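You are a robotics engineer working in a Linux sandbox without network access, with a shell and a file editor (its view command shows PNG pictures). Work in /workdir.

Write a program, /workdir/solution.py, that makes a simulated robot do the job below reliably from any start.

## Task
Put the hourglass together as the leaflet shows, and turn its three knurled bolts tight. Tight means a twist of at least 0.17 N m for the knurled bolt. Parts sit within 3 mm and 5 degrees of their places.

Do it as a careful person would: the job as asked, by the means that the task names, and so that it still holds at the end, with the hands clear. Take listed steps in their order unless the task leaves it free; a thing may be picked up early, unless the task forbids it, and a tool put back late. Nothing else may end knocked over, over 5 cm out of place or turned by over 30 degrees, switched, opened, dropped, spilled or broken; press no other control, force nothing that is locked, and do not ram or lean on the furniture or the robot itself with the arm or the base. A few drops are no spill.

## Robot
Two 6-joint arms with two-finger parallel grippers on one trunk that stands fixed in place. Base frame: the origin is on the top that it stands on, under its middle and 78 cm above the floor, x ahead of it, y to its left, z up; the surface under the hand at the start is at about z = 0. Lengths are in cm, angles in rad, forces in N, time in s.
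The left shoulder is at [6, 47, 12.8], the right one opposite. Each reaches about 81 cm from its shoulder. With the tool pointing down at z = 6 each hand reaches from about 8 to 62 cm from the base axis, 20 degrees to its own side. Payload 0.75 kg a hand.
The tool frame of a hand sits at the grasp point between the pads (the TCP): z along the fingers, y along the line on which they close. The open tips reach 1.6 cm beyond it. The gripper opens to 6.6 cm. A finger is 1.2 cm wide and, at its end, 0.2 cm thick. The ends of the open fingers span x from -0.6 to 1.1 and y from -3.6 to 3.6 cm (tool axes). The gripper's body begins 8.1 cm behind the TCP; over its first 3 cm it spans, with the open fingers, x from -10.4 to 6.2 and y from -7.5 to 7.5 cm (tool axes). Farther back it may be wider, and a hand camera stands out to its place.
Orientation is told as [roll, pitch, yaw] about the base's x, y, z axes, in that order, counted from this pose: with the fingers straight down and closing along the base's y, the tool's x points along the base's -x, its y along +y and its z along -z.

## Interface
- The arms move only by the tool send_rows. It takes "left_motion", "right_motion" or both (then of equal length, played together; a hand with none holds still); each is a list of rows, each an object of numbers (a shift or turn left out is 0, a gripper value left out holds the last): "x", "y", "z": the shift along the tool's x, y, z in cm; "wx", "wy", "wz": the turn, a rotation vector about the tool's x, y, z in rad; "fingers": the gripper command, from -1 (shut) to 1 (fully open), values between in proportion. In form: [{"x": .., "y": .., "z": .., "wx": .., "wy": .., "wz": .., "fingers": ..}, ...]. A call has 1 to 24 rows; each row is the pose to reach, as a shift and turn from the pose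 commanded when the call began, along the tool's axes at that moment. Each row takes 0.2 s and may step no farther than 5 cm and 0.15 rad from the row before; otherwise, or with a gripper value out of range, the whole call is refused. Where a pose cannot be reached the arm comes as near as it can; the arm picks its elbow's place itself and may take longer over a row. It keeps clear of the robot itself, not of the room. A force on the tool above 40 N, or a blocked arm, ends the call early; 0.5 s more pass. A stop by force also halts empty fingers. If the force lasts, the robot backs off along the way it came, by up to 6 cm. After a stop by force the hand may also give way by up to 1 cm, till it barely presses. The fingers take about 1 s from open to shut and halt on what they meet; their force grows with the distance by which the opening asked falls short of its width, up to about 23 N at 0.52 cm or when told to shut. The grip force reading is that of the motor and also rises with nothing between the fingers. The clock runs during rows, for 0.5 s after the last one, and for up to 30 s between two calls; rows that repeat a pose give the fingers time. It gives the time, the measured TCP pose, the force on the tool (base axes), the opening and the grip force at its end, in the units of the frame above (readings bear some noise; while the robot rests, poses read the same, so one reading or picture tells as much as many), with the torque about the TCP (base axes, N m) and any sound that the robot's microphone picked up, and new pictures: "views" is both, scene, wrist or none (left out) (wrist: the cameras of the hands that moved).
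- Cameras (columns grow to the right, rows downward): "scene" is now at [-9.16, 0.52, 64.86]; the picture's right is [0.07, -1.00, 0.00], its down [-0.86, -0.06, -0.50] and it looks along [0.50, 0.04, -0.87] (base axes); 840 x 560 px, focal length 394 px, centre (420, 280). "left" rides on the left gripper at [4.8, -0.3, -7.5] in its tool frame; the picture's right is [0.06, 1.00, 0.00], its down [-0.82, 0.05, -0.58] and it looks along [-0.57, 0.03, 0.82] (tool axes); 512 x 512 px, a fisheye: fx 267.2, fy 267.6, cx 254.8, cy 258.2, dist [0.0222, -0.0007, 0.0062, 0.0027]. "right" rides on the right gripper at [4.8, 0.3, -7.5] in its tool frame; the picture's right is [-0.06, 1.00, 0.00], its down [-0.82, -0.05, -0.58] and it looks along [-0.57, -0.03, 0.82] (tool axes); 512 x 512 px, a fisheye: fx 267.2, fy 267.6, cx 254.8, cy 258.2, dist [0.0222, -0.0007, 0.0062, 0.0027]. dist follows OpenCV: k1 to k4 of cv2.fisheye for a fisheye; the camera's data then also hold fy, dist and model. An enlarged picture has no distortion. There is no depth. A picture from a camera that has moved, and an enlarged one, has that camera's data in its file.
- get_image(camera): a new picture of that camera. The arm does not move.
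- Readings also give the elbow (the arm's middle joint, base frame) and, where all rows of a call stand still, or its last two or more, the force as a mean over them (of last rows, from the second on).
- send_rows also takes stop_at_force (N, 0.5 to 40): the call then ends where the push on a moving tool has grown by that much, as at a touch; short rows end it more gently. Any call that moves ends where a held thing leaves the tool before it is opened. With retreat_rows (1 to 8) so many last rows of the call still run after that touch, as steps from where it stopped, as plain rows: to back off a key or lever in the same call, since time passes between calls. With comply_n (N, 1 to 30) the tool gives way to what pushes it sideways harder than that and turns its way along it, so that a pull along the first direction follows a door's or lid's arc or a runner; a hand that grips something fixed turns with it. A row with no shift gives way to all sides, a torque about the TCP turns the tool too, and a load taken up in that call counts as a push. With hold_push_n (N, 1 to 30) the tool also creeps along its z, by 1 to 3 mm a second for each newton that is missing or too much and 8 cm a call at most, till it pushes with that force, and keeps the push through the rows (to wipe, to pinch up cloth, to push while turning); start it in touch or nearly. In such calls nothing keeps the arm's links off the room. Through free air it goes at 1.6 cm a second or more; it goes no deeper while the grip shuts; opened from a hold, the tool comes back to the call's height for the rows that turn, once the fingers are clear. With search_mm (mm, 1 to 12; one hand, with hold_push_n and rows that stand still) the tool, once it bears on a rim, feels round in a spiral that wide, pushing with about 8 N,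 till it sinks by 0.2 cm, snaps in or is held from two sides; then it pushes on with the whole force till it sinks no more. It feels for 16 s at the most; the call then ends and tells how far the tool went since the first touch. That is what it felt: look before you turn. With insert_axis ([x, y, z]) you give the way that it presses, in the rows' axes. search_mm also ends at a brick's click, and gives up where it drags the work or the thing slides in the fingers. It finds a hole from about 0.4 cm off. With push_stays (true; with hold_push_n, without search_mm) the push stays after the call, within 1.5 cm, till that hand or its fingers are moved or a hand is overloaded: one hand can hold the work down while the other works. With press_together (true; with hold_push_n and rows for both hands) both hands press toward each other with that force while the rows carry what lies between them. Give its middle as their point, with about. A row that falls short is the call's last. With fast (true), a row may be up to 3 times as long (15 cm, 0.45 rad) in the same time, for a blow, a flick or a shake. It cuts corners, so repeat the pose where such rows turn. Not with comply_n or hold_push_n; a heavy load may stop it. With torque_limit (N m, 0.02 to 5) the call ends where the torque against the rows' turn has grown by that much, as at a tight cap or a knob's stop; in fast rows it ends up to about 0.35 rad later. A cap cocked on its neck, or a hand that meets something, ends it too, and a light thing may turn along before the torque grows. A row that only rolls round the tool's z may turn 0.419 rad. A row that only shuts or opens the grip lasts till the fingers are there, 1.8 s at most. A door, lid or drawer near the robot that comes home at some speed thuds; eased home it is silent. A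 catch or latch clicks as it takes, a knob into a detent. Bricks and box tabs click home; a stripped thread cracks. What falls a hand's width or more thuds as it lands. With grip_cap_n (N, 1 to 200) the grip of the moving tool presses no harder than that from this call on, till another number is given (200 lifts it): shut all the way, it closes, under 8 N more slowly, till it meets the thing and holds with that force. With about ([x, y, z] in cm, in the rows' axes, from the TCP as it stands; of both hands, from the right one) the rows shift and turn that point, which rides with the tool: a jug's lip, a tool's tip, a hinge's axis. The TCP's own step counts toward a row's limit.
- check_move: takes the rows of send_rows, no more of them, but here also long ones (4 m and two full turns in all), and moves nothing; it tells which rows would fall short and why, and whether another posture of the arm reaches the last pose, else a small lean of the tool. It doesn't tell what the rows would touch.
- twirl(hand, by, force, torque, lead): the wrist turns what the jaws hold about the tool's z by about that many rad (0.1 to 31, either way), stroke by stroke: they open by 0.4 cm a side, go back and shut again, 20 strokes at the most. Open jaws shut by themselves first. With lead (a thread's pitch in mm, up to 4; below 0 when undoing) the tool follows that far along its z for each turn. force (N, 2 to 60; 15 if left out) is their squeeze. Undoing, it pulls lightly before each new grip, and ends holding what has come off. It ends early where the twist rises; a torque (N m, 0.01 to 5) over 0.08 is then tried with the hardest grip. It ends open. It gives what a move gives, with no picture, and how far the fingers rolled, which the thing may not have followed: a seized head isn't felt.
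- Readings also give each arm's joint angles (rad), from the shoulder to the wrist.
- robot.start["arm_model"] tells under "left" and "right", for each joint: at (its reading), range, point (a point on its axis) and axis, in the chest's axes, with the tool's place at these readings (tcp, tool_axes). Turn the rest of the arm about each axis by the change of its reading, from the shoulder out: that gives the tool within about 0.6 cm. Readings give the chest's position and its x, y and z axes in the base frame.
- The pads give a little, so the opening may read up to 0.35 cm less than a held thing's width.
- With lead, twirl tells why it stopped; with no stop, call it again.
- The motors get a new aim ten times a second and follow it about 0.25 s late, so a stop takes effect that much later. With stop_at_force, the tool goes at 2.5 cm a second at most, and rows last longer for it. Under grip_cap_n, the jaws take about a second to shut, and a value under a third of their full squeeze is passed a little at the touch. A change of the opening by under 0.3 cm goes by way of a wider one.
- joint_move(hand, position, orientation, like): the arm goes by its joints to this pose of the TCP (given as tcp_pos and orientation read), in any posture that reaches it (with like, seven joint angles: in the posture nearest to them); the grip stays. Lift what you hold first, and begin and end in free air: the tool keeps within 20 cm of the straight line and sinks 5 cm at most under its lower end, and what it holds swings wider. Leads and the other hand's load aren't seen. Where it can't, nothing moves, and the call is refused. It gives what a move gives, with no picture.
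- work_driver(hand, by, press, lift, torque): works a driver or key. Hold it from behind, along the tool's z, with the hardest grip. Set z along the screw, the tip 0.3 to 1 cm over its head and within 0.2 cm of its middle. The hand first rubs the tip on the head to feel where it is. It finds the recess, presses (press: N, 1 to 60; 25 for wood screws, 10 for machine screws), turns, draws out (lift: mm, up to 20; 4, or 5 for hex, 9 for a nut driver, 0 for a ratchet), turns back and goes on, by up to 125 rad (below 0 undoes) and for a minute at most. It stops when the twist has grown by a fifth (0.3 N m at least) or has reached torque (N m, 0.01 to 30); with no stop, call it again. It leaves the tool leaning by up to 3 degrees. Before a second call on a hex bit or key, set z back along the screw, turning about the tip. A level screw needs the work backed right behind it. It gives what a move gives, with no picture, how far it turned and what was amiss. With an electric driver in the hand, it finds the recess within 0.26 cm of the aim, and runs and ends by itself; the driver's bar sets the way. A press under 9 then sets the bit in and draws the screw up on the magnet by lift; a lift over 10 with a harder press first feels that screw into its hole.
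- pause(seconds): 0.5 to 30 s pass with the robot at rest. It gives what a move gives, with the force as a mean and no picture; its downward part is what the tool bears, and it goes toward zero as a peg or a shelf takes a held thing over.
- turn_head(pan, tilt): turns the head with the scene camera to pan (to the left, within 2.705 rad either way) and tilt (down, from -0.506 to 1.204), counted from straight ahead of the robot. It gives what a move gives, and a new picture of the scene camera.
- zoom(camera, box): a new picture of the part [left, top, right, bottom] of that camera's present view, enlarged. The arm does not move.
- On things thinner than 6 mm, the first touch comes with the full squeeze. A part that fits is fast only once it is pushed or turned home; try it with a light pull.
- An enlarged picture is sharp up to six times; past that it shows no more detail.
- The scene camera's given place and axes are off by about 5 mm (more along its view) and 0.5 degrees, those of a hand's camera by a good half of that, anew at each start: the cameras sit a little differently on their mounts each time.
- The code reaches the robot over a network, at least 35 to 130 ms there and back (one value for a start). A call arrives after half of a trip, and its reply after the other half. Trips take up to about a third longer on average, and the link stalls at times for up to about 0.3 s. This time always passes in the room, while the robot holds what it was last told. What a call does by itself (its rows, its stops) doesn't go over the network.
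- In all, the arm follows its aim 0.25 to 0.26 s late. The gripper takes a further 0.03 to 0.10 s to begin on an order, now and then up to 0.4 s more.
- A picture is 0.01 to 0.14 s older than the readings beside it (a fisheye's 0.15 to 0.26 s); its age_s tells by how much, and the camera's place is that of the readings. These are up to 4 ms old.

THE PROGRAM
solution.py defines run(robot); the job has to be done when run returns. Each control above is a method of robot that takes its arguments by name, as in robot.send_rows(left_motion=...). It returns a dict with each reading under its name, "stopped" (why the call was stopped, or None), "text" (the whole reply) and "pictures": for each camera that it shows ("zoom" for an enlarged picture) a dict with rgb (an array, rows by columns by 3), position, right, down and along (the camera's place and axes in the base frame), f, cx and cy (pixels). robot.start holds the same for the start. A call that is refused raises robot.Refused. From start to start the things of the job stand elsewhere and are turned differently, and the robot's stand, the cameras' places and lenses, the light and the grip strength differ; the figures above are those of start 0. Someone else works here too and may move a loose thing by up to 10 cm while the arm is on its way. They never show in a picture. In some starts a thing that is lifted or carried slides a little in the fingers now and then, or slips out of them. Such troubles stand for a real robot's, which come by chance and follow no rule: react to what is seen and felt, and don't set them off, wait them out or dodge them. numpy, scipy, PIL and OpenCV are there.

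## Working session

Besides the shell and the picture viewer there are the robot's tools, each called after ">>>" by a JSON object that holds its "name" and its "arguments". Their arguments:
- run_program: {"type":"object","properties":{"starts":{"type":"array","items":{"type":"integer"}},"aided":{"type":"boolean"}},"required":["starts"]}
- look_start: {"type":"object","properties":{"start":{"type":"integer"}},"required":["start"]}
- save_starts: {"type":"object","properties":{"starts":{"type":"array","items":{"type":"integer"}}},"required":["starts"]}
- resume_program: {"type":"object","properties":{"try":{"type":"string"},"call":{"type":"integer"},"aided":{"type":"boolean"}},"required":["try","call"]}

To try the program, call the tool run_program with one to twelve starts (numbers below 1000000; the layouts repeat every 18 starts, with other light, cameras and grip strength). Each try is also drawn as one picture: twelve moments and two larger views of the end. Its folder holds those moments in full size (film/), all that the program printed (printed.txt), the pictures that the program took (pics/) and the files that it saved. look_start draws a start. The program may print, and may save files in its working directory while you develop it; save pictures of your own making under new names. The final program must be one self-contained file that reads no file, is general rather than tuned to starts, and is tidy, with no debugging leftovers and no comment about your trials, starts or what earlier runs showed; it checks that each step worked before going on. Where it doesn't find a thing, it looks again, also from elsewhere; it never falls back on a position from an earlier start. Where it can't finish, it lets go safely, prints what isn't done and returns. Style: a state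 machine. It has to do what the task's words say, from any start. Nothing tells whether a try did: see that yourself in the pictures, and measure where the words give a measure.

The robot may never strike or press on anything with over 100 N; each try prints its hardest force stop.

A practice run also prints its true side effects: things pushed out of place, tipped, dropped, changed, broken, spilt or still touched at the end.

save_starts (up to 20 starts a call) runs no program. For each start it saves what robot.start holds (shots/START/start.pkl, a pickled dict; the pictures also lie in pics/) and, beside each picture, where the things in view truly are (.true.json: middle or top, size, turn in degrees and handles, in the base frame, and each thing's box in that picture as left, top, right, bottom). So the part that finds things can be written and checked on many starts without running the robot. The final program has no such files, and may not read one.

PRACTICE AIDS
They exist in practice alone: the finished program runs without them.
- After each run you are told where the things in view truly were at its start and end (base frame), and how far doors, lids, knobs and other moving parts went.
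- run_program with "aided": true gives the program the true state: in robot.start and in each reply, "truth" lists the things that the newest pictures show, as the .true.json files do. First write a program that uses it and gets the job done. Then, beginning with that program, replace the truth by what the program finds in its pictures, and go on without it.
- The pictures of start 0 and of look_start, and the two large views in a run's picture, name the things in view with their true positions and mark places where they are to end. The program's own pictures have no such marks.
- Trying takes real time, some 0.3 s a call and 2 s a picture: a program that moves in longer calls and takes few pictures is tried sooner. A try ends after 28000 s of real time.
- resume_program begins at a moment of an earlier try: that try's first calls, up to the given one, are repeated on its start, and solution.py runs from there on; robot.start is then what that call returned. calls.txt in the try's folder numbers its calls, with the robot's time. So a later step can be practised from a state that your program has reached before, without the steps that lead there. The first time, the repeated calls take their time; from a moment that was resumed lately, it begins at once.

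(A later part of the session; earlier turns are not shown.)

```bash
cd /workdir && cat src/a_head.py src/b_shapes.py src/c_kinds.py
```

```text
"""Assembles the hourglass: cork ring, sand glass, cork ring, three pillars, top plate, three bolts.

Parts are found in the scene camera and located by fitting their outlines to the pictures of the
scene camera and the hand cameras. A state machine runs through the leaflet's steps; each step is
checked before the next one begins. Lengths are in cm, angles in rad.
"""
import copy
import itertools
import math
from collections import namedtuple

import cv2
import numpy as np
from scipy.spatial.transform import Rotation

UP = np.array([0.0, 0.0, 1.0])


# ---------------------------------------------------------------------------- rigid motions

def rot_x(a):
    c, s = math.cos(a), math.sin(a)
    return np.array([[1, 0, 0], [0, c, -s], [0, s, c]])


def rot_y(a):
    c, s = math.cos(a), math.sin(a)
    return np.array([[c, 0, s], [0, 1, 0], [-s, 0, c]])


def rot_z(a):
    c, s = math.cos(a), math.sin(a)
    return np.array([[c, -s, 0], [s, c, 0], [0, 0, 1]])


def rot_vec(w):
    return cv2.Rodrigues(np.array(w, float))[0]


def vec_of(R):
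    return Rotation.from_matrix(R[:3, :3]).as_rotvec()


def pose(p=(0, 0, 0), R=None):
    T = np.eye(4)
    T[:3, 3] = p
    if R is not None:
        T[:3, :3] = R
    return T


def inverse(T):
    return pose(-T[:3, :3].T @ T[:3, 3], T[:3, :3].T)


def apply(T, P):
    return np.asarray(P, float) @ T[:3, :3].T + T[:3, 3]


def shifted(T, d):
    return pose(T[:3, 3] + d, T[:3, :3])


def twist(x):
    """The small motion with shift x[:3] and rotation vector x[3:]."""
    return pose(x[:3], rot_vec(x[3:6]))


def untwist(T):
    return np.r_[T[:3, 3], vec_of(T)]


def norm(v):
    return float(np.linalg.norm(v))


def unit(v):
    return v / np.maximum(np.linalg.norm(v, axis=-1, keepdims=True), 1e-12)


def wrap(a, period=2 * math.pi):
    return (a + period / 2) % period - period / 2


def turn_onto(a, b):
    """The shortest rotation that takes direction a to direction b."""
    axis = np.cross(a, b)
    return rot_vec(unit(axis) * math.atan2(norm(axis), a @ b))


def lean(T):
    return math.acos(np.clip(T[2, 2], -1, 1))


def heading(T):
    return math.atan2(T[1, 0], T[0, 0])

def ramp(value, zero, one):
    return np.clip((value - zero) / (one - zero), 0, 1)


def circle(radius, height, count):
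    return [(radius * math.cos(a), radius * math.sin(a), height)
            for a in np.linspace(0, 2 * math.pi, count, False)]


class Trouble(Exception):
    """Something did not go as expected; the state machine decides what to do about it."""



# ---------------------------------------------------------------------------- shapes of the parts

OUTLINE, CREASE, HOLE, CLEAR = 0, 1, 2, 3


class Lathe:
    """A solid of revolution. Its profile (radius, height) runs from the bottom outward and up."""

    def __init__(self, profile, creases=(), holes=(), skip=(), spacing=0.2):
        self.profile = np.array(profile, float)
        step = unit(np.diff(self.profile, axis=0))
        self.normals = np.c_[step[:, 1], -step[:, 0]]
        self.creases, self.holes, self.skip, self.spacing = creases, holes, skip, spacing
        self.radius = self.profile[:, 0].max()
        self.height = self.profile[:, 1].max()

    def edges(self, eye):
        """Edge points seen from eye, with their tangents, outward directions and kinds."""
        found = []
        closed = np.allclose(self.profile[0], self.profile[-1])
        count = len(self.normals)
        for i in range(0 if closed else 1, count):
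            r, z = self.profile[i]
            a, b = self.normals[i - 1], self.normals[i]
            if i in self.skip or a[0] * b[1] - a[1] * b[0] < 1e-6:
                continue
            phi = np.linspace(0, 2 * math.pi, max(20, int(2 * math.pi * r / self.spacing)), False)
            out = np.c_[np.cos(phi), np.sin(phi), 0 * phi]
            reach, rise = out @ eye - r, eye[2] - z
            front_a, front_b = a[0] * reach + a[1] * rise > 0, b[0] * reach + b[1] * rise > 0
            keep = front_a != front_b
            kind = np.where(keep, OUTLINE, CREASE)
            side = out * (a[0] + b[0]) + UP * (a[1] + b[1])
            if i in self.holes:
                kind, side = kind * 0 + HOLE, -out
            if i in self.creases or i in self.holes:
                keep = front_a | front_b
            found.append(np.c_[out * r + UP * z, np.cross(UP, out), side, kind][keep])
        rho, toward = math.hypot(eye[0], eye[1]), math.atan2(eye[1], eye[0])
        for (r0, z0), (r1, z1), n in zip(self.profile, self.profile[1:], self.normals):
            if n[0] < 0.2:
                continue
            c = (r0 - n[1] * (eye[2] - z0) / n[0]) / max(rho, 1e-6)
            steps = int(math.hypot(r1 - r0, z1 - z0) / self.spacing)
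            if abs(c) >= 1 or steps < 1:
                continue
            t = (np.arange(steps)[:, None] + 0.5) / steps
            for phi in (toward + math.acos(c), toward - math.acos(c)):
                out = np.array([math.cos(phi), math.sin(phi), 0])
                a, b = out * r0 + UP * z0, out * r1 + UP * z1
                rest = np.r_[unit(b - a), out * n[0] + UP * n[1], OUTLINE]
                found.append(np.c_[a + t * (b - a), np.tile(rest, (steps, 1))])
        return np.vstack(found)

    def hides(self, P, eye):
        """Which of the points P the solid hides from eye."""
        d = unit(eye - P)
        far = np.linalg.norm(eye - P, axis=1)
        hidden = np.zeros(len(P), bool)
        dd, pd, pp = (d[:, :2] ** 2).sum(1), (P[:, :2] * d[:, :2]).sum(1), (P[:, :2] ** 2).sum(1)
        with np.errstate(divide="ignore", invalid="ignore"):
            for (r0, z0), (r1, z1) in zip(self.profile, self.profile[1:]):
                if abs(z1 - z0) < 1e-6:
                    t = (z0 - P[:, 2]) / d[:, 2]
                    rr = pp + 2 * t * pd + t * t * dd
                    hidden |= (t > 0.05) & (t < far) & ((rr - r0 * r0) * (rr - r1 * r1) < 0)
                    continue
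                k = (r1 - r0) / (z1 - z0)
                r, dr = r0 + k * (P[:, 2] - z0), k * d[:, 2]
                a, b, c = dd - dr * dr, pd - r * dr, pp - r * r
                root = np.sqrt(b * b - a * c)
                for t in ((-b - root) / a, (-b + root) / a):
                    z = P[:, 2] + t * d[:, 2]
                    hidden |= (t > 0.05) & (t < far) & ((z - z0) * (z - z1) < 0)
        return hidden


class Prism:
    """A flat polygon, counter-clockwise, raised to a height."""

    def __init__(self, corners, height, spacing=0.25):
        self.corners, self.height = np.array(corners, float), height
        self.sides = np.roll(self.corners, -1, axis=0) - self.corners
        rows = []
        for a, side in zip(self.corners, self.sides):
            steps = max(1, round(norm(side) / spacing))
            for t in (np.arange(steps) + 0.5) / steps:
                along = unit(side)
                rows.append([*(a + t * side), 0, *along, 0, along[1], -along[0], 0, OUTLINE])
        self.rim = np.array(rows)

    def edges(self, eye):
        facing = ((eye - self.rim[:, :3]) * self.rim[:, 6:9]).sum(1) > 0
        top, bottom = self.rim.copy(), self.rim.copy()
        top[:, 2], top[:, 8], bottom[:, 8] = self.height, 1, -1
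        return np.vstack([top[facing != (eye[2] > self.height)], bottom[facing != (eye[2] < 0)]])

    def hides(self, P, eye):
        d = eye - P
        rel = self.corners[None] - P[:, None, :2]
        with np.errstate(divide="ignore", invalid="ignore"):
            det = d[:, None, 0] * self.sides[:, 1] - d[:, None, 1] * self.sides[:, 0]
            t = (rel[..., 0] * self.sides[:, 1] - rel[..., 1] * self.sides[:, 0]) / det
            s = (rel[..., 0] * d[:, None, 1] - rel[..., 1] * d[:, None, 0]) / det
            z = P[:, None, 2] + t * d[:, None, 2]
            crossing = (s >= 0) & (s < 1)
            hidden = (crossing & (t > 0.003) & (t < 1) & (z > 0) & (z < self.height)).any(1)
            for level in (0, self.height):
                at = (level - P[:, 2]) / d[:, 2]
                inside = (crossing & (t > at[:, None])).sum(1) % 2 == 1
                hidden |= inside & (at > 0.003) & (at < 1)
        return hidden


class Drilled:
    """A solid with three holes in its top, on the circle of the pillars."""

    def __init__(self, solid, hole_radius):
        self.solid, self.height = solid, solid.height
        phi = np.linspace(0, 2 * math.pi, 24, False)
        out = np.c_[np.cos(phi), np.sin(phi), 0 * phi]
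        self.rims = np.vstack([np.c_[seat + UP * self.height + out * hole_radius, np.cross(UP, out),
                                     -out, 0 * phi + HOLE] for seat in SEATS])

    def edges(self, eye):
        return np.vstack([self.solid.edges(eye), self.rims[:len(self.rims) * int(eye[2] > self.height)]])

    def hides(self, P, eye):
        return self.solid.hides(P, eye)


class Vessel:
    """A clear solid with an opaque filling."""

    def __init__(self, wall, filling):
        self.wall, self.filling, self.height = wall, filling, wall.height

    def edges(self, eye):
        wall = self.wall.edges(eye)
        wall = wall[~self.wall.hides(wall[:, :3] + 0.02 * unit(wall[:, 6:9]), eye)]
        wall[:, 9] = CLEAR
        return np.vstack([self.filling.edges(eye), wall])

    def hides(self, P, eye):
        return self.filling.hides(P, eye)


def mirrored(half, height):
    return half + [(r, height - z) for r, z in reversed(half) if z < height / 2]


def threefold(points):
    return np.vstack([np.array(points) @ rot_z(k * THIRD).T for k in range(3)])


THIRD = 2 * math.pi / 3
SEAT_RADIUS = 4.61
SEATS = threefold([(SEAT_RADIUS, 0, 0)])


# ---------------------------------------------------------------------------- the kinds of parts

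# Where the fingertips hold a part (a point in its frame), its width there, how far the fingers open
# for it, the tool's pitches to choose from, and how high it must rise to come off its stand.
Grip = namedtuple("Grip", "point width opening pitches rise")


class Kind:
    """What is known of a kind of part. Its frame has the origin under its middle and z along its axis.

    hull lists cylinders (x, y, radius, bottom, top) that enclose it; inside and outside are points
    that show, and do not show, its material; level is the height at which it is laid out.
    """

    def __init__(self, name, shape, material, hull, inside, outside, level=0.0, grip=None, turned=True):
        self.name, self.shape, self.material, self.hull = name, shape, material, np.array(hull, float)
        self.stencil, self.inside = np.vstack([inside, outside]), len(inside)
        self.level, self.grip, self.turned, self.middle = level, grip, turned, UP * shape.height / 2
        self.screen = shape.wall if isinstance(shape, Vessel) else shape
        balls = []
        for x, y, radius, bottom, top in hull:
            size = min(radius, (top - bottom) / 2, 1.3)
            for z in np.linspace(bottom + size, top - size, 1 + math.ceil((top - bottom - 2 * size) / 1.3)):
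                balls += [(x + a, y + b, z, size) for a, b, _ in circle(radius - size, 0, 8 if radius > size else 1)]
        self.balls = np.array(balls)


def plate_outline():
    end = [(SEAT_RADIUS + 1.53 * math.cos(a), 1.53 * math.sin(a), 0) for a in np.radians(range(-90, 91, 30))]
    return threefold([(2.0, -1.5, 0)] + end + [(2.0, 1.5, 0)])[:, :2]


BASE = Kind(
    "base",
    Drilled(Lathe([(0, 0), (6.4, 0), (6.4, 2.19), (6.1, 2.5), (2.128, 2.5), (2.128, 1.8), (0, 1.8)],
                  creases=(2,), holes=(4,), skip=(1,), spacing=0.3), 0.58),
    marble, [(0, 0, 6.4, 0, 2.5)], circle(3.3, 2.5, 4) + circle(5.6, 2.5, 8), circle(8.2, 1.2, 12), turned=False)
RING = Kind(
    "cork ring",
    Lathe([(1.23, 0), (1.98, 0), (2.1, 0.12), (2.1, 1.58), (1.98, 1.7), (1.23, 1.7), (1.23, 0)]),
    cork, [(0, 0, 2.1, 0, 1.7)], circle(1.66, 1.7, 8), circle(3.3, 0.85, 8),
    grip=Grip((0, 0, 0.9), 4.2, 5.8, (0.1, 0.2, 0.3), 1.5))
GLASS = Kind(
    "sand glass",
    Vessel(Lathe(mirrored([(0, 0), (1.05, 0), (1.19, 0.14), (1.19, 1.1), (1.62, 1.1), (2.35, 1.75), (2.5, 2.55),
                           (2.28, 3.4), (1.55, 4.45), (0.35, 5.6)], 11.2)),
           Lathe([(0, 0.1), (1.07, 0.1), (1.07, 1.2), (1.55, 1.2), (2.24, 1.8), (2.38, 2.46), (0, 3.75)])),
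    sand, [(0, 0, 1.2, 0, 11.2), (0, 0, 2.5, 1.3, 9.9)], circle(1.4, 2.6, 6), circle(3.7, 2.4, 8),
    grip=Grip((0, 0, 10.25), 2.38, 4.2, (0.1, 0.2, 0.3), 2.2))
PILLAR = Kind(
    "pillar",
    Lathe(mirrored([(0, 0), (0.41, 0), (0.538, 0.14), (0.538, 0.7), (0.888, 0.7), (0.888, 1.92), (0.735, 2.21),
                    (0.888, 2.5)], 13.1)),
    walnut, [(0, 0, 0.9, 0, 13.1)], [(0, 0, z) for z in np.linspace(1, 12.3, 8)],
    [(x, 0, z) for x in (-1.9, 1.9) for z in (2, 5, 8, 11)], level=1.6,
    grip=Grip((0, 0, 9.8), 1.78, 3.4, (0.35, 0.5), 3.6))
PLATE = Kind(
    "top plate",
    Drilled(Prism(plate_outline(), 1.2), 0.625),
    walnut, [(0, 0, 2.5, 0, 1.2)] + [(x, y, 1.6, 0, 1.2) for x, y, _ in SEATS],
    threefold([(1.5, 0, 1.2), (3.2, 0, 1.2), (5.0, 0.95, 1.2), (5.0, -0.95, 1.2)]),
    threefold([(-4.2, 0, 0.6), (4.4, 3.2, 0.6), (4.4, -3.2, 0.6), (7.5, 0, 0.6)]),
    grip=Grip((3.1, 0, 0.25), 3.0, 4.8, (0.1, 0.2, 0.3), 1.5), turned=False)
BOLT = Kind(
    "knurled bolt",
    Lathe([(0, 0), (0.245, 0), (0.245, 14.25), (1.13, 14.25), (1.235, 14.36), (1.235, 15.72), (1.1, 15.85),
           (0, 15.85)]),
    brass, [(0, 0, 0.3, 0, 14.3), (0, 0, 1.25, 14.25, 15.85)],
    circle(0.6, 15.3, 4) + [(0, 0, z) for z in (5, 7.5, 10, 12.5)], circle(2.5, 15, 6), level=0.6,
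    grip=Grip((0, 0, 14.4), 2.47, 4.2, (0.4, 0.55), 4.6))
HEAD_GRIP = UP * 16.05
```

```bash
cd /workdir && cat src/c_fit.py
```

```text
# ---------------------------------------------------------------------------- pictures and materials

CONTRAST = np.array([[1 / 3, 1, 0], [1 / 3, -1, 0.8], [1 / 3, 0, -0.8]], np.float32)
TONES = np.array([[1 / 3, 1, 0], [1 / 3, -1, 1], [1 / 3, 0, -1]], np.float32)


def tone(rgb):
    """Brightness, redness and yellowness on a logarithmic scale."""
    return np.log(rgb + np.float32(10)) @ TONES


# How much a tone, taken relative to the table's, looks like a material.

def marble(t):
    return ramp(t[..., 1], -0.2, -0.36)


def walnut(t):
    return ramp(t[..., 1], 0.07, 0.17) * ramp(t[..., 0], -0.3, -0.6) * ramp(t[..., 2], 0.8, 0.55)


def cork(t):
    return ramp(t[..., 0], -0.5, -0.85) * ramp(t[..., 1], -0.2, -0.07) * ramp(t[..., 2], 0.65, 0.45)


def brass(t):
    return ramp(t[..., 2] - 0.7 * np.abs(t[..., 1]), 0.2, 0.5)


def sand(t):
    return ramp(t[..., 2] - t[..., 1], -0.28, -0.5)


class View:
    """One picture with its lens. Points are given in the camera's own frame."""

    def __init__(self, picture, table_tone=0.0):
        self.rgb, self.table_tone = picture["rgb"], table_tone
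        self.given = pose(picture["position"], Rotation.from_matrix(
            np.array([picture["right"], picture["down"], picture["along"]]).T).as_matrix())
        self.focal = np.array([picture["f"], picture.get("fy", picture["f"])], float)
        self.centre = np.array([picture["cx"], picture["cy"]], float) - 0.5
        self.dist = picture.get("dist")
        self.size = np.array(self.rgb.shape[1::-1])
        self.smooth = cv2.GaussianBlur(self.rgb.astype(np.float32), (0, 0), 0.8)
        self.clear = np.zeros(self.rgb.shape[:2], np.uint8)
        self.clear[3:-3, 3:-3] = 1
        if self.dist is not None:
            self.clear &= cv2.circle(0 * self.clear, tuple(int(c) for c in self.centre), 282, 1, -1)

    def bend(self, theta):
        square, (k1, k2, k3, k4) = theta * theta, self.dist
        return theta * (1 + square * (k1 + square * (k2 + square * (k3 + square * k4))))

    def project(self, C):
        if self.dist is None:
            return self.centre + self.focal * C[..., :2] / np.maximum(C[..., 2:], 1e-3)
        r = np.maximum(np.hypot(C[..., :1], C[..., 1:2]), 1e-9)
        return self.centre + self.focal * C[..., :2] / r * self.bend(np.arctan2(r, C[..., 2:]))

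    def blank(self, C):
        """Takes the convex body with these corners out of the picture."""
        C = C[C[:, 2] > 0.3]
        if len(C) > 2:
            outline = cv2.convexHull(np.clip(self.project(C), -9000, 9000).astype(np.int32))
            cv2.fillConvexPoly(self.clear, outline, 0)

    def shows(self, U):
        at = np.clip(U, 0, self.size - 1).astype(int)
        return self.clear[at[..., 1], at[..., 0]] > 0

    def tones(self, rgb):
        return tone(rgb) - self.table_tone

    def mask(self, material):
        return material(self.tones(self.smooth)).astype(np.float32)


def sample(image, U):
    U = U.astype(np.float32)
    return cv2.remap(image, U[..., 0], U[..., 1], cv2.INTER_LINEAR, borderMode=cv2.BORDER_REPLICATE)


def edge_score(inner, outer, sort, material):
    """How much a change from the inner to the outer tone looks like this sort of edge of the material."""
    change = outer - inner
    size = np.linalg.norm(change * np.float32([1, 2.5, 2]), axis=-1)
    size = np.where(sort == HOLE, np.maximum(-1.5 * change[..., 0], 0.5 * size), size)
    size = np.where(sort == CLEAR, 2 * size, size)
    inside, outside = material(inner), material(outer)
    suits = np.where(sort == OUTLINE, (0.2 + 0.8 * inside) * (1 - 0.5 * outside), 0.2 + 0.6 * inside)
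    return np.tanh(np.maximum(size - 0.04, 0) / 0.4) * np.where(sort == CLEAR, 0.7, suits)


# ---------------------------------------------------------------------------- outline fitting

class Trace:
    """The edges of one body that show in one picture, and where the picture has edges near them."""

    def __init__(self, view, kind, T, hidden):
        self.view, self.material = view, kind.material
        eye = inverse(T)[:3, 3]
        rows = kind.shape.edges(eye)
        C = apply(T, rows[:, :3])
        seen = view.shows(view.project(C)) & (C[:, 2] > 1)
        seen &= ~kind.shape.hides(rows[:, :3] + 0.02 * unit(rows[:, 6:9]), eye) & ~hidden(C)
        rows, C = rows[seen], C[seen]
        self.points, self.sort, self.start, self.count = rows[:, :3], rows[:, 9], view.project(C), len(rows)
        self.along = unit(view.project(C + 0.01 * rows[:, 3:6] @ T[:3, :3].T) - self.start)
        normal = np.c_[self.along[:, 1], -self.along[:, 0]]
        outward = view.project(C + 0.01 * rows[:, 6:9] @ T[:3, :3].T) - self.start
        self.normal = normal * np.where((normal * outward).sum(1) < 0, -1, 1)[:, None]

    def scan(self, reach):
        span = int(reach) + 5
        steps = np.arange(-span, span + 1.0)
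        line = self.start[:, None] + steps[None, :, None] * self.normal[:, None]
        colours = sum(sample(self.view.smooth, line + s * self.along[:, None]) for s in (-1.2, 0, 1.2)) / 3
        size = np.linalg.norm((colours[:, 2:] - colours[:, :-2]) @ CONTRAST, axis=-1)
        left, mid, right = size[:, 1:-3], size[:, 2:-2], size[:, 3:-1]
        tones = self.view.tones(colours)
        score = edge_score(tones[:, 1:-5], tones[:, 5:-1], self.sort[:, None], self.material)
        self.peak = np.where((mid > left) & (mid >= right) & self.view.shows(line[:, 3:-3]), score, 0)
        nudge = 0.5 * (right - left) / np.maximum(2 * mid - left - right, 1e-6)
        self.offset = steps[3:-3] + np.clip(nudge, -0.5, 0.5)

    def moved(self, T):
        """How far each edge point lies along its normal when the body is at T."""
        return ((self.view.project(apply(T, self.points)) - self.start) * self.normal).sum(1)

    def match(self, at, width):
        """The likeliest picture edge for each point, and the trust in it."""
        score = self.peak * np.exp(-0.5 * ((self.offset - at[:, None]) / width) ** 2)
        best = score.argmax(1)[:, None]
        top = np.take_along_axis(score, best, 1)[:, 0]
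        return np.take_along_axis(self.offset, best, 1)[:, 0], top / (top + 0.25)


class Sight:
    """One part in one picture: expected at a pose in the camera's frame, within a covariance.

    Its offset from that pose is a shift and a turn about the part's middle.
    """

    def __init__(self, view, kind, expected, spread, blockers):
        self.view, self.kind, self.expected, self.spread = view, kind, expected, spread
        self.blockers = [(shape, inverse(T)) for shape, T in blockers]
        self.offset, self.settled, self.support, self.surprise = np.zeros(6), spread, 0.0, 0.0
        self.trace = self.traced()

    def place(self, offset):
        return self.expected @ twist(offset) @ pose(-self.kind.middle)

    def hidden(self, C):
        hidden = np.zeros(len(C), bool)
        for shape, back in self.blockers:
            hidden |= shape.hides(apply(back, C), back[:3, 3])
        return hidden

    def traced(self):
        trace = Trace(self.view, self.kind, self.place(self.offset), self.hidden)
        trace.slopes = np.array([trace.moved(self.place(self.offset + d)) * 1e3 for d in 1e-3 * np.eye(6)]).T
        return trace

    def doubt(self):
        """How many pixels the edges may lie from where they are expected."""
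        return math.sqrt(((self.trace.slopes @ self.spread) * self.trace.slopes).sum(1).mean())

    def search(self, chance):
        """Draws poses, ever closer to those in which the outline encloses the part's material."""
        trace = self.trace
        use = np.flatnonzero(trace.sort == OUTLINE if (trace.sort == OUTLINE).sum() > 30 else trace.sort <= CREASE)
        if len(use) < 8:
            return
        use = use[::len(use) // 70 + 1]
        root, mask = np.linalg.cholesky(self.spread), self.view.mask(self.kind.material)
        points, normal, pixels = trace.points[use] - self.kind.middle, trace.normal[use], trace.slopes[use] @ root
        mean, scatter = np.zeros(6), 1.4 * np.eye(6)
        for _ in range(6):
            blur = float(np.clip(0.2 * norm(pixels @ scatter) / math.sqrt(len(use)), 1.2, 12))
            Z = mean + chance.standard_normal((600, 6)) @ scatter.T
            D = Z @ root.T
            P = points @ Rotation.from_rotvec(D[:, 3:]).as_matrix().transpose(0, 2, 1) + D[:, None, :3]
            U, soft = self.view.project(apply(self.expected, P)), cv2.GaussianBlur(mask, (0, 0), blur)
            contrast = sample(soft, U - 1.3 * blur * normal) - sample(soft, U + 1.3 * blur * normal)
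            best = Z[np.argsort(0.002 * (Z ** 2).sum(1) - contrast.mean(1))[:25]]
            mean = best[:8].mean(0)
            scatter = np.linalg.cholesky(np.cov(best.T) + 0.1 * scatter @ scatter.T)
        self.offset = root @ mean

    def refine(self, widest):
        """Lays the part's edges on the picture's edges, looking for them ever closer by."""
        prior, finest = np.linalg.inv(self.spread), max(1.0, 0.0012 * self.view.focal[0])
        for width in np.geomspace(max(widest, 1.5 * finest), finest, 5):
            trace = self.trace = self.traced()
            if not trace.count:
                return
            trace.scan(2.5 * width)
            step = np.zeros(6)
            for shrink in (1, 0.7, 0.5):
                at = trace.slopes @ step
                target, trust = trace.match(at, width)
                scale = max(0.6 * width * shrink, 0.5 * finest)
                weight = trust / (1 + ((target - at) / scale) ** 2) / (2 * scale) ** 2
                self.settled = np.linalg.inv(prior + trace.slopes.T @ (trace.slopes * weight[:, None]))
                pull = trace.slopes.T @ (weight * (target - at)) - prior @ (self.offset + step)
                step = step + self.settled @ pull
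            self.offset = self.offset + step
        self.support = float(np.mean((trust > 0.4) & (np.abs(target - at) < 1.3 * finest)))
        self.surprise = math.sqrt(self.offset @ prior @ self.offset)

    def solve(self, chance):
        """Fits from the expected pose and, if that is in doubt, from the best pose of a search too."""
        doubt, focal = self.doubt(), self.view.focal[0]
        self.refine(min(1.5 * doubt, 0.012 * focal))
        if doubt > 0.004 * focal and (self.support < 0.8 or doubt > 0.015 * focal):
            rival = copy.copy(self)
            rival.offset, rival.support = np.zeros(6), 0.0
            rival.trace = rival.traced()
            rival.search(chance)
            rival.refine(min(doubt, 0.008 * focal))
            if rival.merit() > self.merit():
                return rival
        return self

    def merit(self):
        return self.support * min(self.trace.count, 60) / 60 - 0.003 * self.surprise ** 2
```

```bash
cd /workdir && cat src/d_belief.py src/e_arm.py
```

```text
# ---------------------------------------------------------------------------- the belief about the world

class Belief:
    """One joint Gaussian over the errors of the cameras, of the arms and of the parts' poses."""

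    def __init__(self):
        self.slots, self.mean, self.cov = {}, np.zeros(0), np.zeros((0, 0))

    def renew(self, name, sigma, keep=0.0):
        """Forgets all but the share keep of what is known about a block, whose spread is sigma."""
        sigma = np.asarray(sigma, float)
        if name not in self.slots:
            self.slots[name] = np.arange(len(self.mean), len(self.mean) + len(sigma))
            self.mean, self.cov = np.pad(self.mean, (0, len(sigma))), np.pad(self.cov, (0, len(sigma)))
        i = self.slots[name]
        self.mean[i] *= keep
        self.cov[i] *= keep
        self.cov[:, i] *= keep
        self.cov[i, i] += (1 - keep ** 2) * sigma ** 2

    def loosen(self, name, sigma):
        i = self.slots[name]
        self.cov[i, i] += np.asarray(sigma, float) ** 2

    def get(self, name, x=None):
        return (self.mean if x is None else x)[self.slots[name]]

    def slopes(self, relation, blocks):
        """How a pose that depends on these blocks shifts and turns with the state."""
        back, slopes = inverse(relation(self.mean)), np.zeros((6, len(self.mean)))
        for i in np.concatenate([self.slots[name] for name in set(blocks)]):
            x = self.mean.copy()
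            x[i] += 1e-5
            D = back @ relation(x)
            slopes[:, i] = np.array([*D[:3, 3], D[2, 1], D[0, 2], D[1, 0]]) * 1e5
        return slopes

    def absorb(self, relation, slopes, sight):
        """Takes in the pose that a sight has found for this relation."""
        gain, x = self.cov @ slopes.T @ np.linalg.inv(sight.spread), self.mean
        found = sight.expected @ twist(sight.offset)
        for _ in range(3):
            x = self.mean + gain @ (untwist(inverse(relation(x)) @ found) + slopes @ (x - self.mean))
        cov = self.cov - gain @ (sight.spread - sight.settled) @ gain.T
        self.mean, self.cov = x, (cov + cov.T) / 2


class Part:
    """A rigid part that lies on the table, sits on another part or is held by an arm."""

    def __init__(self, belief, name, kind):
        self.belief, self.name, self.kind = belief, name, kind
        self.parent, self.anchor, self.offset = None, np.eye(4), np.eye(4)
        self.known = self.fitted = False

    def put(self, T, sigma, parent=None, pivot=(0, 0, 0)):
        """Sets the pose in the world; its errors are shifts and turns about the pivot, in the part's axes."""
        self.parent, self.known = parent, True
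        self.anchor, self.offset = T @ pose(pivot), pose(-np.asarray(pivot, float))
        if parent is not None:
            self.anchor = inverse(parent.at()) @ self.anchor
        self.belief.renew(self.name, sigma)

    def at(self, x=None):
        T = self.anchor @ twist(self.belief.get(self.name, x)) @ self.offset
        return T if self.parent is None else self.parent.at(x) @ T

    def blocks(self):
        return [self.name] + (self.parent.blocks() if self.parent is not None else [])

    def middle(self):
        return apply(self.at(), self.kind.middle)

    def balls(self):
        return np.c_[apply(self.at(), self.kind.balls[:, :3]), self.kind.balls[:, 3]]

    def cylinders(self):
        """Rows of middle, axis, radius and half length."""
        T, hull = self.at(), self.kind.hull
        middles = apply(T, np.c_[hull[:, :2], hull[:, 3:].mean(1)])
        return np.c_[middles, np.tile(T[:3, 2], (len(hull), 1)), hull[:, 2], (hull[:, 4] - hull[:, 3]) / 2]


def table_tone(view):
    """The usual tone of the table between the arms."""
    grid = np.stack(np.meshgrid(np.arange(5, 50.0), np.arange(-20, 25.0), [0.0]), -1).reshape(-1, 1, 3)
    U = view.project(apply(inverse(view.given), grid))
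    tones = tone(sample(view.smooth, U)[view.shows(U)])
    return np.median(tones[tones[:, 0] > np.percentile(tones[:, 0], 80) - 0.5], 0)


class SceneCamera:
    def __init__(self, belief, picture):
        self.belief, self.name, self.whole = belief, "scene", View(picture)
        self.table_tone = table_tone(self.whole)
        belief.renew("scene", [0.5, 0.5, 0.8, 0.01, 0.01, 0.01])

    def at(self, x=None, q=None):
        return self.whole.given @ twist(self.belief.get("scene", x))

    def blocks(self):
        return ["scene"]


class HandCamera:
    def __init__(self, belief, arm, picture):
        self.belief, self.arm, self.whole, self.name = belief, arm, View(picture), arm.side
        self.table_tone = table_tone(self.whole)
        self.mount = inverse(arm.forward(arm.q)) @ self.whole.given
        belief.renew(arm.side + " camera", [0.3, 0.3, 0.45, 0.006, 0.006, 0.006])

    def at(self, x=None, q=None):
        return self.arm.at(x, q) @ self.mount @ twist(self.belief.get(self.name + " camera", x))

    def blocks(self):
        return self.arm.blocks() + [self.name + " camera"]


# ---------------------------------------------------------------------------- the arms

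TOOL_DOWN = np.diag([-1.0, 1.0, -1.0])
TOOL_AHEAD = np.array([[0, 0, 1.0], [0, 1, 0], [-1, 0, 0]])
UPPER_ARM, FOREARM, HAND_LENGTH = np.array([6.0, 0, 30.0]), 30.0, 20.0
JOINTS = [0, 1, 3, 4, 5, 6]
PLAY = np.array([1.2, 1.2, 1.5, 2.5, 2.5, 2.5]) * 1e-3


def tool_axes(azimuth, pitch):
    """The fingers point down, raised by pitch toward the azimuth, and close along a level line."""
    return rot_z(azimuth) @ rot_y(-pitch) @ TOOL_DOWN


class Linkage:
    """The kinematics of one arm: as its motors read it, and corrected by the belief."""

    def __init__(self, belief, side, start):
        self.belief, self.side, self.sign = belief, side, 1 if side == "right" else -1
        model = start["arm_model"][side]
        self.shoulder = np.round(np.add(model["point"][1], start["chest position"]), 1)
        self.low, self.high = np.array(model["range"])[JOINTS].T
        self.q = np.array(start[side + "_joint angles"])[JOINTS]
        self.read(start)
        belief.renew(side + " zero", [0.025, 0.01, 0.012, 0.05, 0.04, 0.04])
        belief.renew(side + " flex", [0.005, 0.005, 0.02, 0.025])
        belief.renew(side + " play", PLAY)

    def read(self, reply):
        R = Rotation.from_euler("xyz", reply[self.side + "_orientation"]).as_matrix() @ TOOL_DOWN
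        rough = np.array(reply[self.side + "_joint angles"])[JOINTS]
        q = self.solve(pose(reply[self.side + "_tcp_pos"], R), rough)
        self.q = q if q is not None and np.abs(q - rough).max() < 0.02 else rough
        self.gap = reply[self.side + "_finger_gap"]
        self.squeeze = reply[self.side + "_grasp_force"]
        self.force = np.array(reply[self.side + "_ft_force"])

    def links(self, q):
        """Elbow, wrist and tool pose for these joint angles."""
        A = rot_z(self.sign * q[0]) @ rot_y(q[1])
        B = A @ rot_y(q[2] - math.pi / 2)
        C = B @ rot_x(self.sign * q[3]) @ rot_y(q[4]) @ rot_x(self.sign * q[5])
        elbow = self.shoulder + A @ UPPER_ARM
        wrist = elbow + FOREARM * B[:, 0]
        return elbow, wrist, pose(wrist + HAND_LENGTH * C[:, 0], C @ TOOL_AHEAD)

    def forward(self, q):
        return self.links(q)[2]

    def solve(self, T, like=None):
        """Joint angles for a tool pose, elbow up; the wrist is flipped only if like has it so."""
        w = T[:3, 3] - HAND_LENGTH * T[:3, 2] - self.shoulder
        azimuth, out, upper = math.atan2(w[1], w[0]), math.hypot(w[0], w[1]), norm(UPPER_ARM)
        c = (upper ** 2 + w @ w - FOREARM ** 2) / (2 * upper * norm(w))
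        if abs(c) > 1:
            return None
        raised = math.atan2(w[2], out) + math.acos(c)
        slope = math.atan2(w[2] - upper * math.sin(raised), out - upper * math.cos(raised))
        shoulder = math.pi / 2 - raised - math.atan2(UPPER_ARM[0], UPPER_ARM[2])
        M = (rot_z(azimuth) @ rot_y(-slope)).T @ T[:3, :3] @ TOOL_AHEAD.T
        s = -1 if like is not None and like[4] < 0 else 1
        return np.array([self.sign * azimuth, shoulder, math.pi / 2 - shoulder - slope,
                         self.sign * math.atan2(s * M[1, 0], -s * M[2, 0]),
                         s * math.acos(np.clip(M[0, 0], -1, 1)),
                         self.sign * math.atan2(s * M[0, 1], s * M[0, 2])])

    def error(self, q, x=None):
        """How far the joints truly stand from these readings: zero offsets, sag and play."""
        elbow, wrist, T = self.links(q)
        load = T[:3, 3] - 11 * T[:3, 2]
        across, along = rot_z(self.sign * q[0])[:, 1], (wrist - elbow) / FOREARM
        bend = rot_vec(along * self.sign * q[3]) @ across
        arms = [(across, load - self.shoulder), (across, load - elbow),
                (self.sign * along, load - wrist), (bend, load - wrist)]
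        levers = np.array([a[1] * r[0] - a[0] * r[1] for a, r in arms]) / FOREARM
        error = self.belief.get(self.side + " zero", x) + self.belief.get(self.side + " play", x)
        error[1:5] += levers * self.belief.get(self.side + " flex", x)
        return error

    def at(self, x=None, q=None):
        """The tool's true pose, now or at the readings q."""
        q = self.q if q is None else q
        return self.forward(q + self.error(q, x))

    def blocks(self):
        return [self.side + name for name in (" zero", " flex", " play")]

    def joints_for(self, T):
        """The readings at which the tool truly stands at T, or None if that is beyond the arm."""
        q = self.solve(T)
        return None if q is None else q - self.error(q - self.error(q))

    def leeway(self, q):
        """The least angle that any joint has left before a stop or a stretched-out posture."""
        if q is None:
            return -1.0
        return min((q - self.low).min(), (self.high - q).min(), q[4] - 0.15, q[2] - 0.3)


# The hand's shape in the tool's frame. A finger's sections give z, its x from and to, and its inner
# and outer y, counted from half the gap. Balls give x, y, z and radius.
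TIP = np.array([0.37, 0, 1.5])
FINGER = np.array([(1.5, -0.15, 0.9, -0.1, 0.15), (0.4, -0.7, 1.1, 0, 0.5), (-0.9, -1.2, 1.4, 0.12, 1.1),
                   (-2.3, -1.7, 1.7, 0.27, 1.8), (-3.8, -2.25, 2.05, 0.42, 2.45), (-5.3, -2.8, 3.0, 0.58, 2.7),
                   (-7.2, -2.2, 2.4, 0.7, 2.7)])
FINGER_BALLS = np.array([(x, (inner + outer) / 2, z, r) for z, left, right, inner, outer in FINGER
                         for r in [(outer - inner) / 2] for x in np.linspace(left + r, right - r, 3)])
BODY_BALLS = np.array([(0, y, -9.2, 2.3) for y in (-5.6, -2.8, 0, 2.8, 5.6)] + [
    (5.1, 0, -8.4, 1.3), (0, 0, -12, 3.7), (-4.8, 0, -12, 2.4), (-8.4, 0, -11.8, 3.6), (0, 0, -17, 4), (0, 0, -21, 4.2)])


def finger_corners(gap, side, first, last, margin):
    return np.array([(x, side * (gap / 2 + y), z + margin) for z, left, right, inner, outer in FINGER[first:last]
                     for x in (left - margin, right + margin) for y in (inner - margin, outer + margin)])


class Arm(Linkage):
    """An arm that is moved by rows, with the sag and the friction of its joints allowed for."""

    def __init__(self, link, belief, side, start):
        super().__init__(belief, side, start)
        self.link, self.load, self.camera = link, None, None
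        self.aim, self.trim, self.adrift = self.q, np.zeros(6), True
        self.home = self.solve(pose((28, -36 * self.sign, 27), tool_axes(0.46 * self.sign, 0.2)))

    def update(self, reply):
        before = self.q
        self.read(reply)
        moved = np.abs(self.q - before).max()
        if moved > 3e-4:
            self.belief.renew(self.side + " play", PLAY, 0.9 * math.exp(-moved / 0.3))

    def balls(self, q=None, gap=None):
        """Balls that enclose the fingers, the hand and the forearm."""
        q = self.q if q is None else q
        elbow, wrist, T = self.links(q + self.error(q))
        finger = FINGER_BALLS + (0, (self.gap if gap is None else gap) / 2, 0, 0)
        hand = np.vstack([finger, finger * (1, -1, 1, 1), BODY_BALLS])
        forearm = np.c_[np.linspace(wrist, elbow, 7)[1:], np.full(6, 4.2)]
        return np.vstack([np.c_[apply(T, hand[:, :3]), hand[:, 3]], forearm])

    def holds(self):
        return self.load is not None and abs(self.gap - self.load.kind.grip.width) < 0.7

    def lag(self, q):
        """The middle and the half width of the band in which a command leaves each joint at q."""
        reach = norm((self.links(q)[1] - self.shoulder)[:2]) / FOREARM
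        return (np.array([0, 4.4 - 18.4 * reach, -7.4, 1.5, -1.8, 0]) * 1e-3 + self.trim,
                np.array([2.4, 5.2 + 9.5 * reach, 5.9, 1.4, 2.9, 1.9]) * 1e-3)

    def jump(self, q):
        """Goes by the robot's own joint move, after which the commanded pose is known."""
        self.trim = np.zeros(6)
        aim = q + self.lag(q)[0]
        T = self.forward(aim)
        angles = Rotation.from_matrix(T[:3, :3] @ TOOL_DOWN.T).as_euler("xyz")
        reply = self.link.call("joint_move", hand=self.side, position=T[:3, 3].tolist(),
                               orientation=angles.tolist(), like=np.insert(q, 2, 0).tolist())
        self.aim, self.adrift = aim, False
        self.check(reply)

    def check(self, reply):
        if reply["stopped"] or "out of reach" in reply["text"]:
            self.aim, self.adrift = self.q + self.lag(self.q)[0], True
            raise Trouble(f"the {self.side} arm stopped short: {reply['stopped'] or 'out of reach'}")
        if self.load is not None and not self.holds():
            raise Trouble(f"the {self.load.kind.name} has left the fingers")

    def send(self, aims, gap=None):
        """Commands these joint angles, one a row, and the fingers' gap."""
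        steps = [self.aim]
        for aim in aims:
            step = untwist(inverse(self.forward(steps[-1])) @ self.forward(aim))
            count = max(1, math.ceil(max(norm(step[:3]) / 4.5, norm(step[3:]) / 0.135)))
            steps += list(np.linspace(steps[-1], aim, count + 1)[1:])
        fingers = {} if gap is None else {"fingers": float(np.clip(gap / 3.3 - 1, -1, 1))}
        for first in range(1, len(steps), 24):
            back, batch = inverse(self.forward(self.aim)), steps[first:first + 24]
            rows = [dict(zip(("x", "y", "z", "wx", "wy", "wz"), untwist(back @ self.forward(aim)).tolist()), **fingers)
                    for aim in batch]
            reply = self.link.call("send_rows", **{self.side + "_motion": rows})
            self.aim = batch[-1]
            self.check(reply)

    def follow(self, path, gap=None, free=True):
        """Moves through these joint readings. In free air, what is missing at the end trims the next move.

        The shoulder's command ends well within its band of friction, so that the arm does not creep.
        """
        anchor, way, aims = self.q, np.zeros(6), []
        for q in path:
            moving = np.abs(q - anchor) > 7e-4
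            way, anchor = np.where(moving, np.sign(q - anchor), way), np.where(moving, q, anchor)
            sag, drag = self.lag(q)
            aims.append(np.where(way != 0, q + sag + drag * way, self.aim))
        self.send(aims + [aims[-1]] * 2 + [aims[-1] - drag * way * (0, 0.6, 0, 0, 0, 0)], gap)
        if free:
            self.trim = self.trim + 0.55 * np.abs(way) * np.clip(path[-1] - self.q, -0.015, 0.015)

    def line(self, goal, vias=(), point=TIP, pace=2.5):
        """Readings that take a point of the tool straight to the readings goal; None if out of reach."""
        start, end = self.at(), self.at(q=goal)
        corners = np.array([apply(start, point), *vias, apply(end, point)])
        marks = np.r_[0, np.cumsum(np.linalg.norm(np.diff(corners, axis=0), axis=1) + 1e-6)]
        count = math.ceil(1.25 * max(marks[-1] / pace, norm(goal - self.q) * 20 / pace))
        speeds = np.minimum(np.minimum(np.arange(1, count + 1), np.arange(count, 0, -1)), 3)
        path, least = [], min(0.02, self.leeway(self.q) - 0.01, self.leeway(goal))
        for t in np.cumsum(speeds)[:-1] / speeds.sum():
            R = self.at(q=self.q + t * (goal - self.q))[:3, :3]
            q = self.joints_for(pose([np.interp(t * marks[-1], marks, c) for c in corners.T] - R @ point, R))
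            if self.leeway(q) < least or np.abs(q - (path[-1] if path else self.q)).max() > 0.5:
                return None
            path.append(q)
        return path + [goal]

    def glide(self, T, point=TIP, pace=1.2, free=True):
        """Takes the tool to the true pose T, and this point of it in a straight line."""
        goal = self.joints_for(T)
        path = self.line(goal, point=point, pace=pace) if self.leeway(goal) > 0.01 else None
        if path is None:
            raise Trouble(f"the {self.side} arm cannot reach")
        self.follow(path, free=free)

    def settle(self, T, point=TIP, within=0.1, pace=1.2):
        """Glides to T and corrects until a point of the tool stands there; its height may be off by more."""
        for _ in range(4):
            if norm((apply(self.at(), point) - apply(T, point)) * (1, 1, 0.5)) < within:
                break
            self.glide(T, point, pace)

    def fingers(self, gap):
        self.send([self.aim] * 3, gap)

    def twirl(self, **arguments):
        before = self.q
        reply = self.link.call("twirl", hand=self.side, **arguments)
        self.aim, self.adrift = self.aim + self.q - before, True
        return reply
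```

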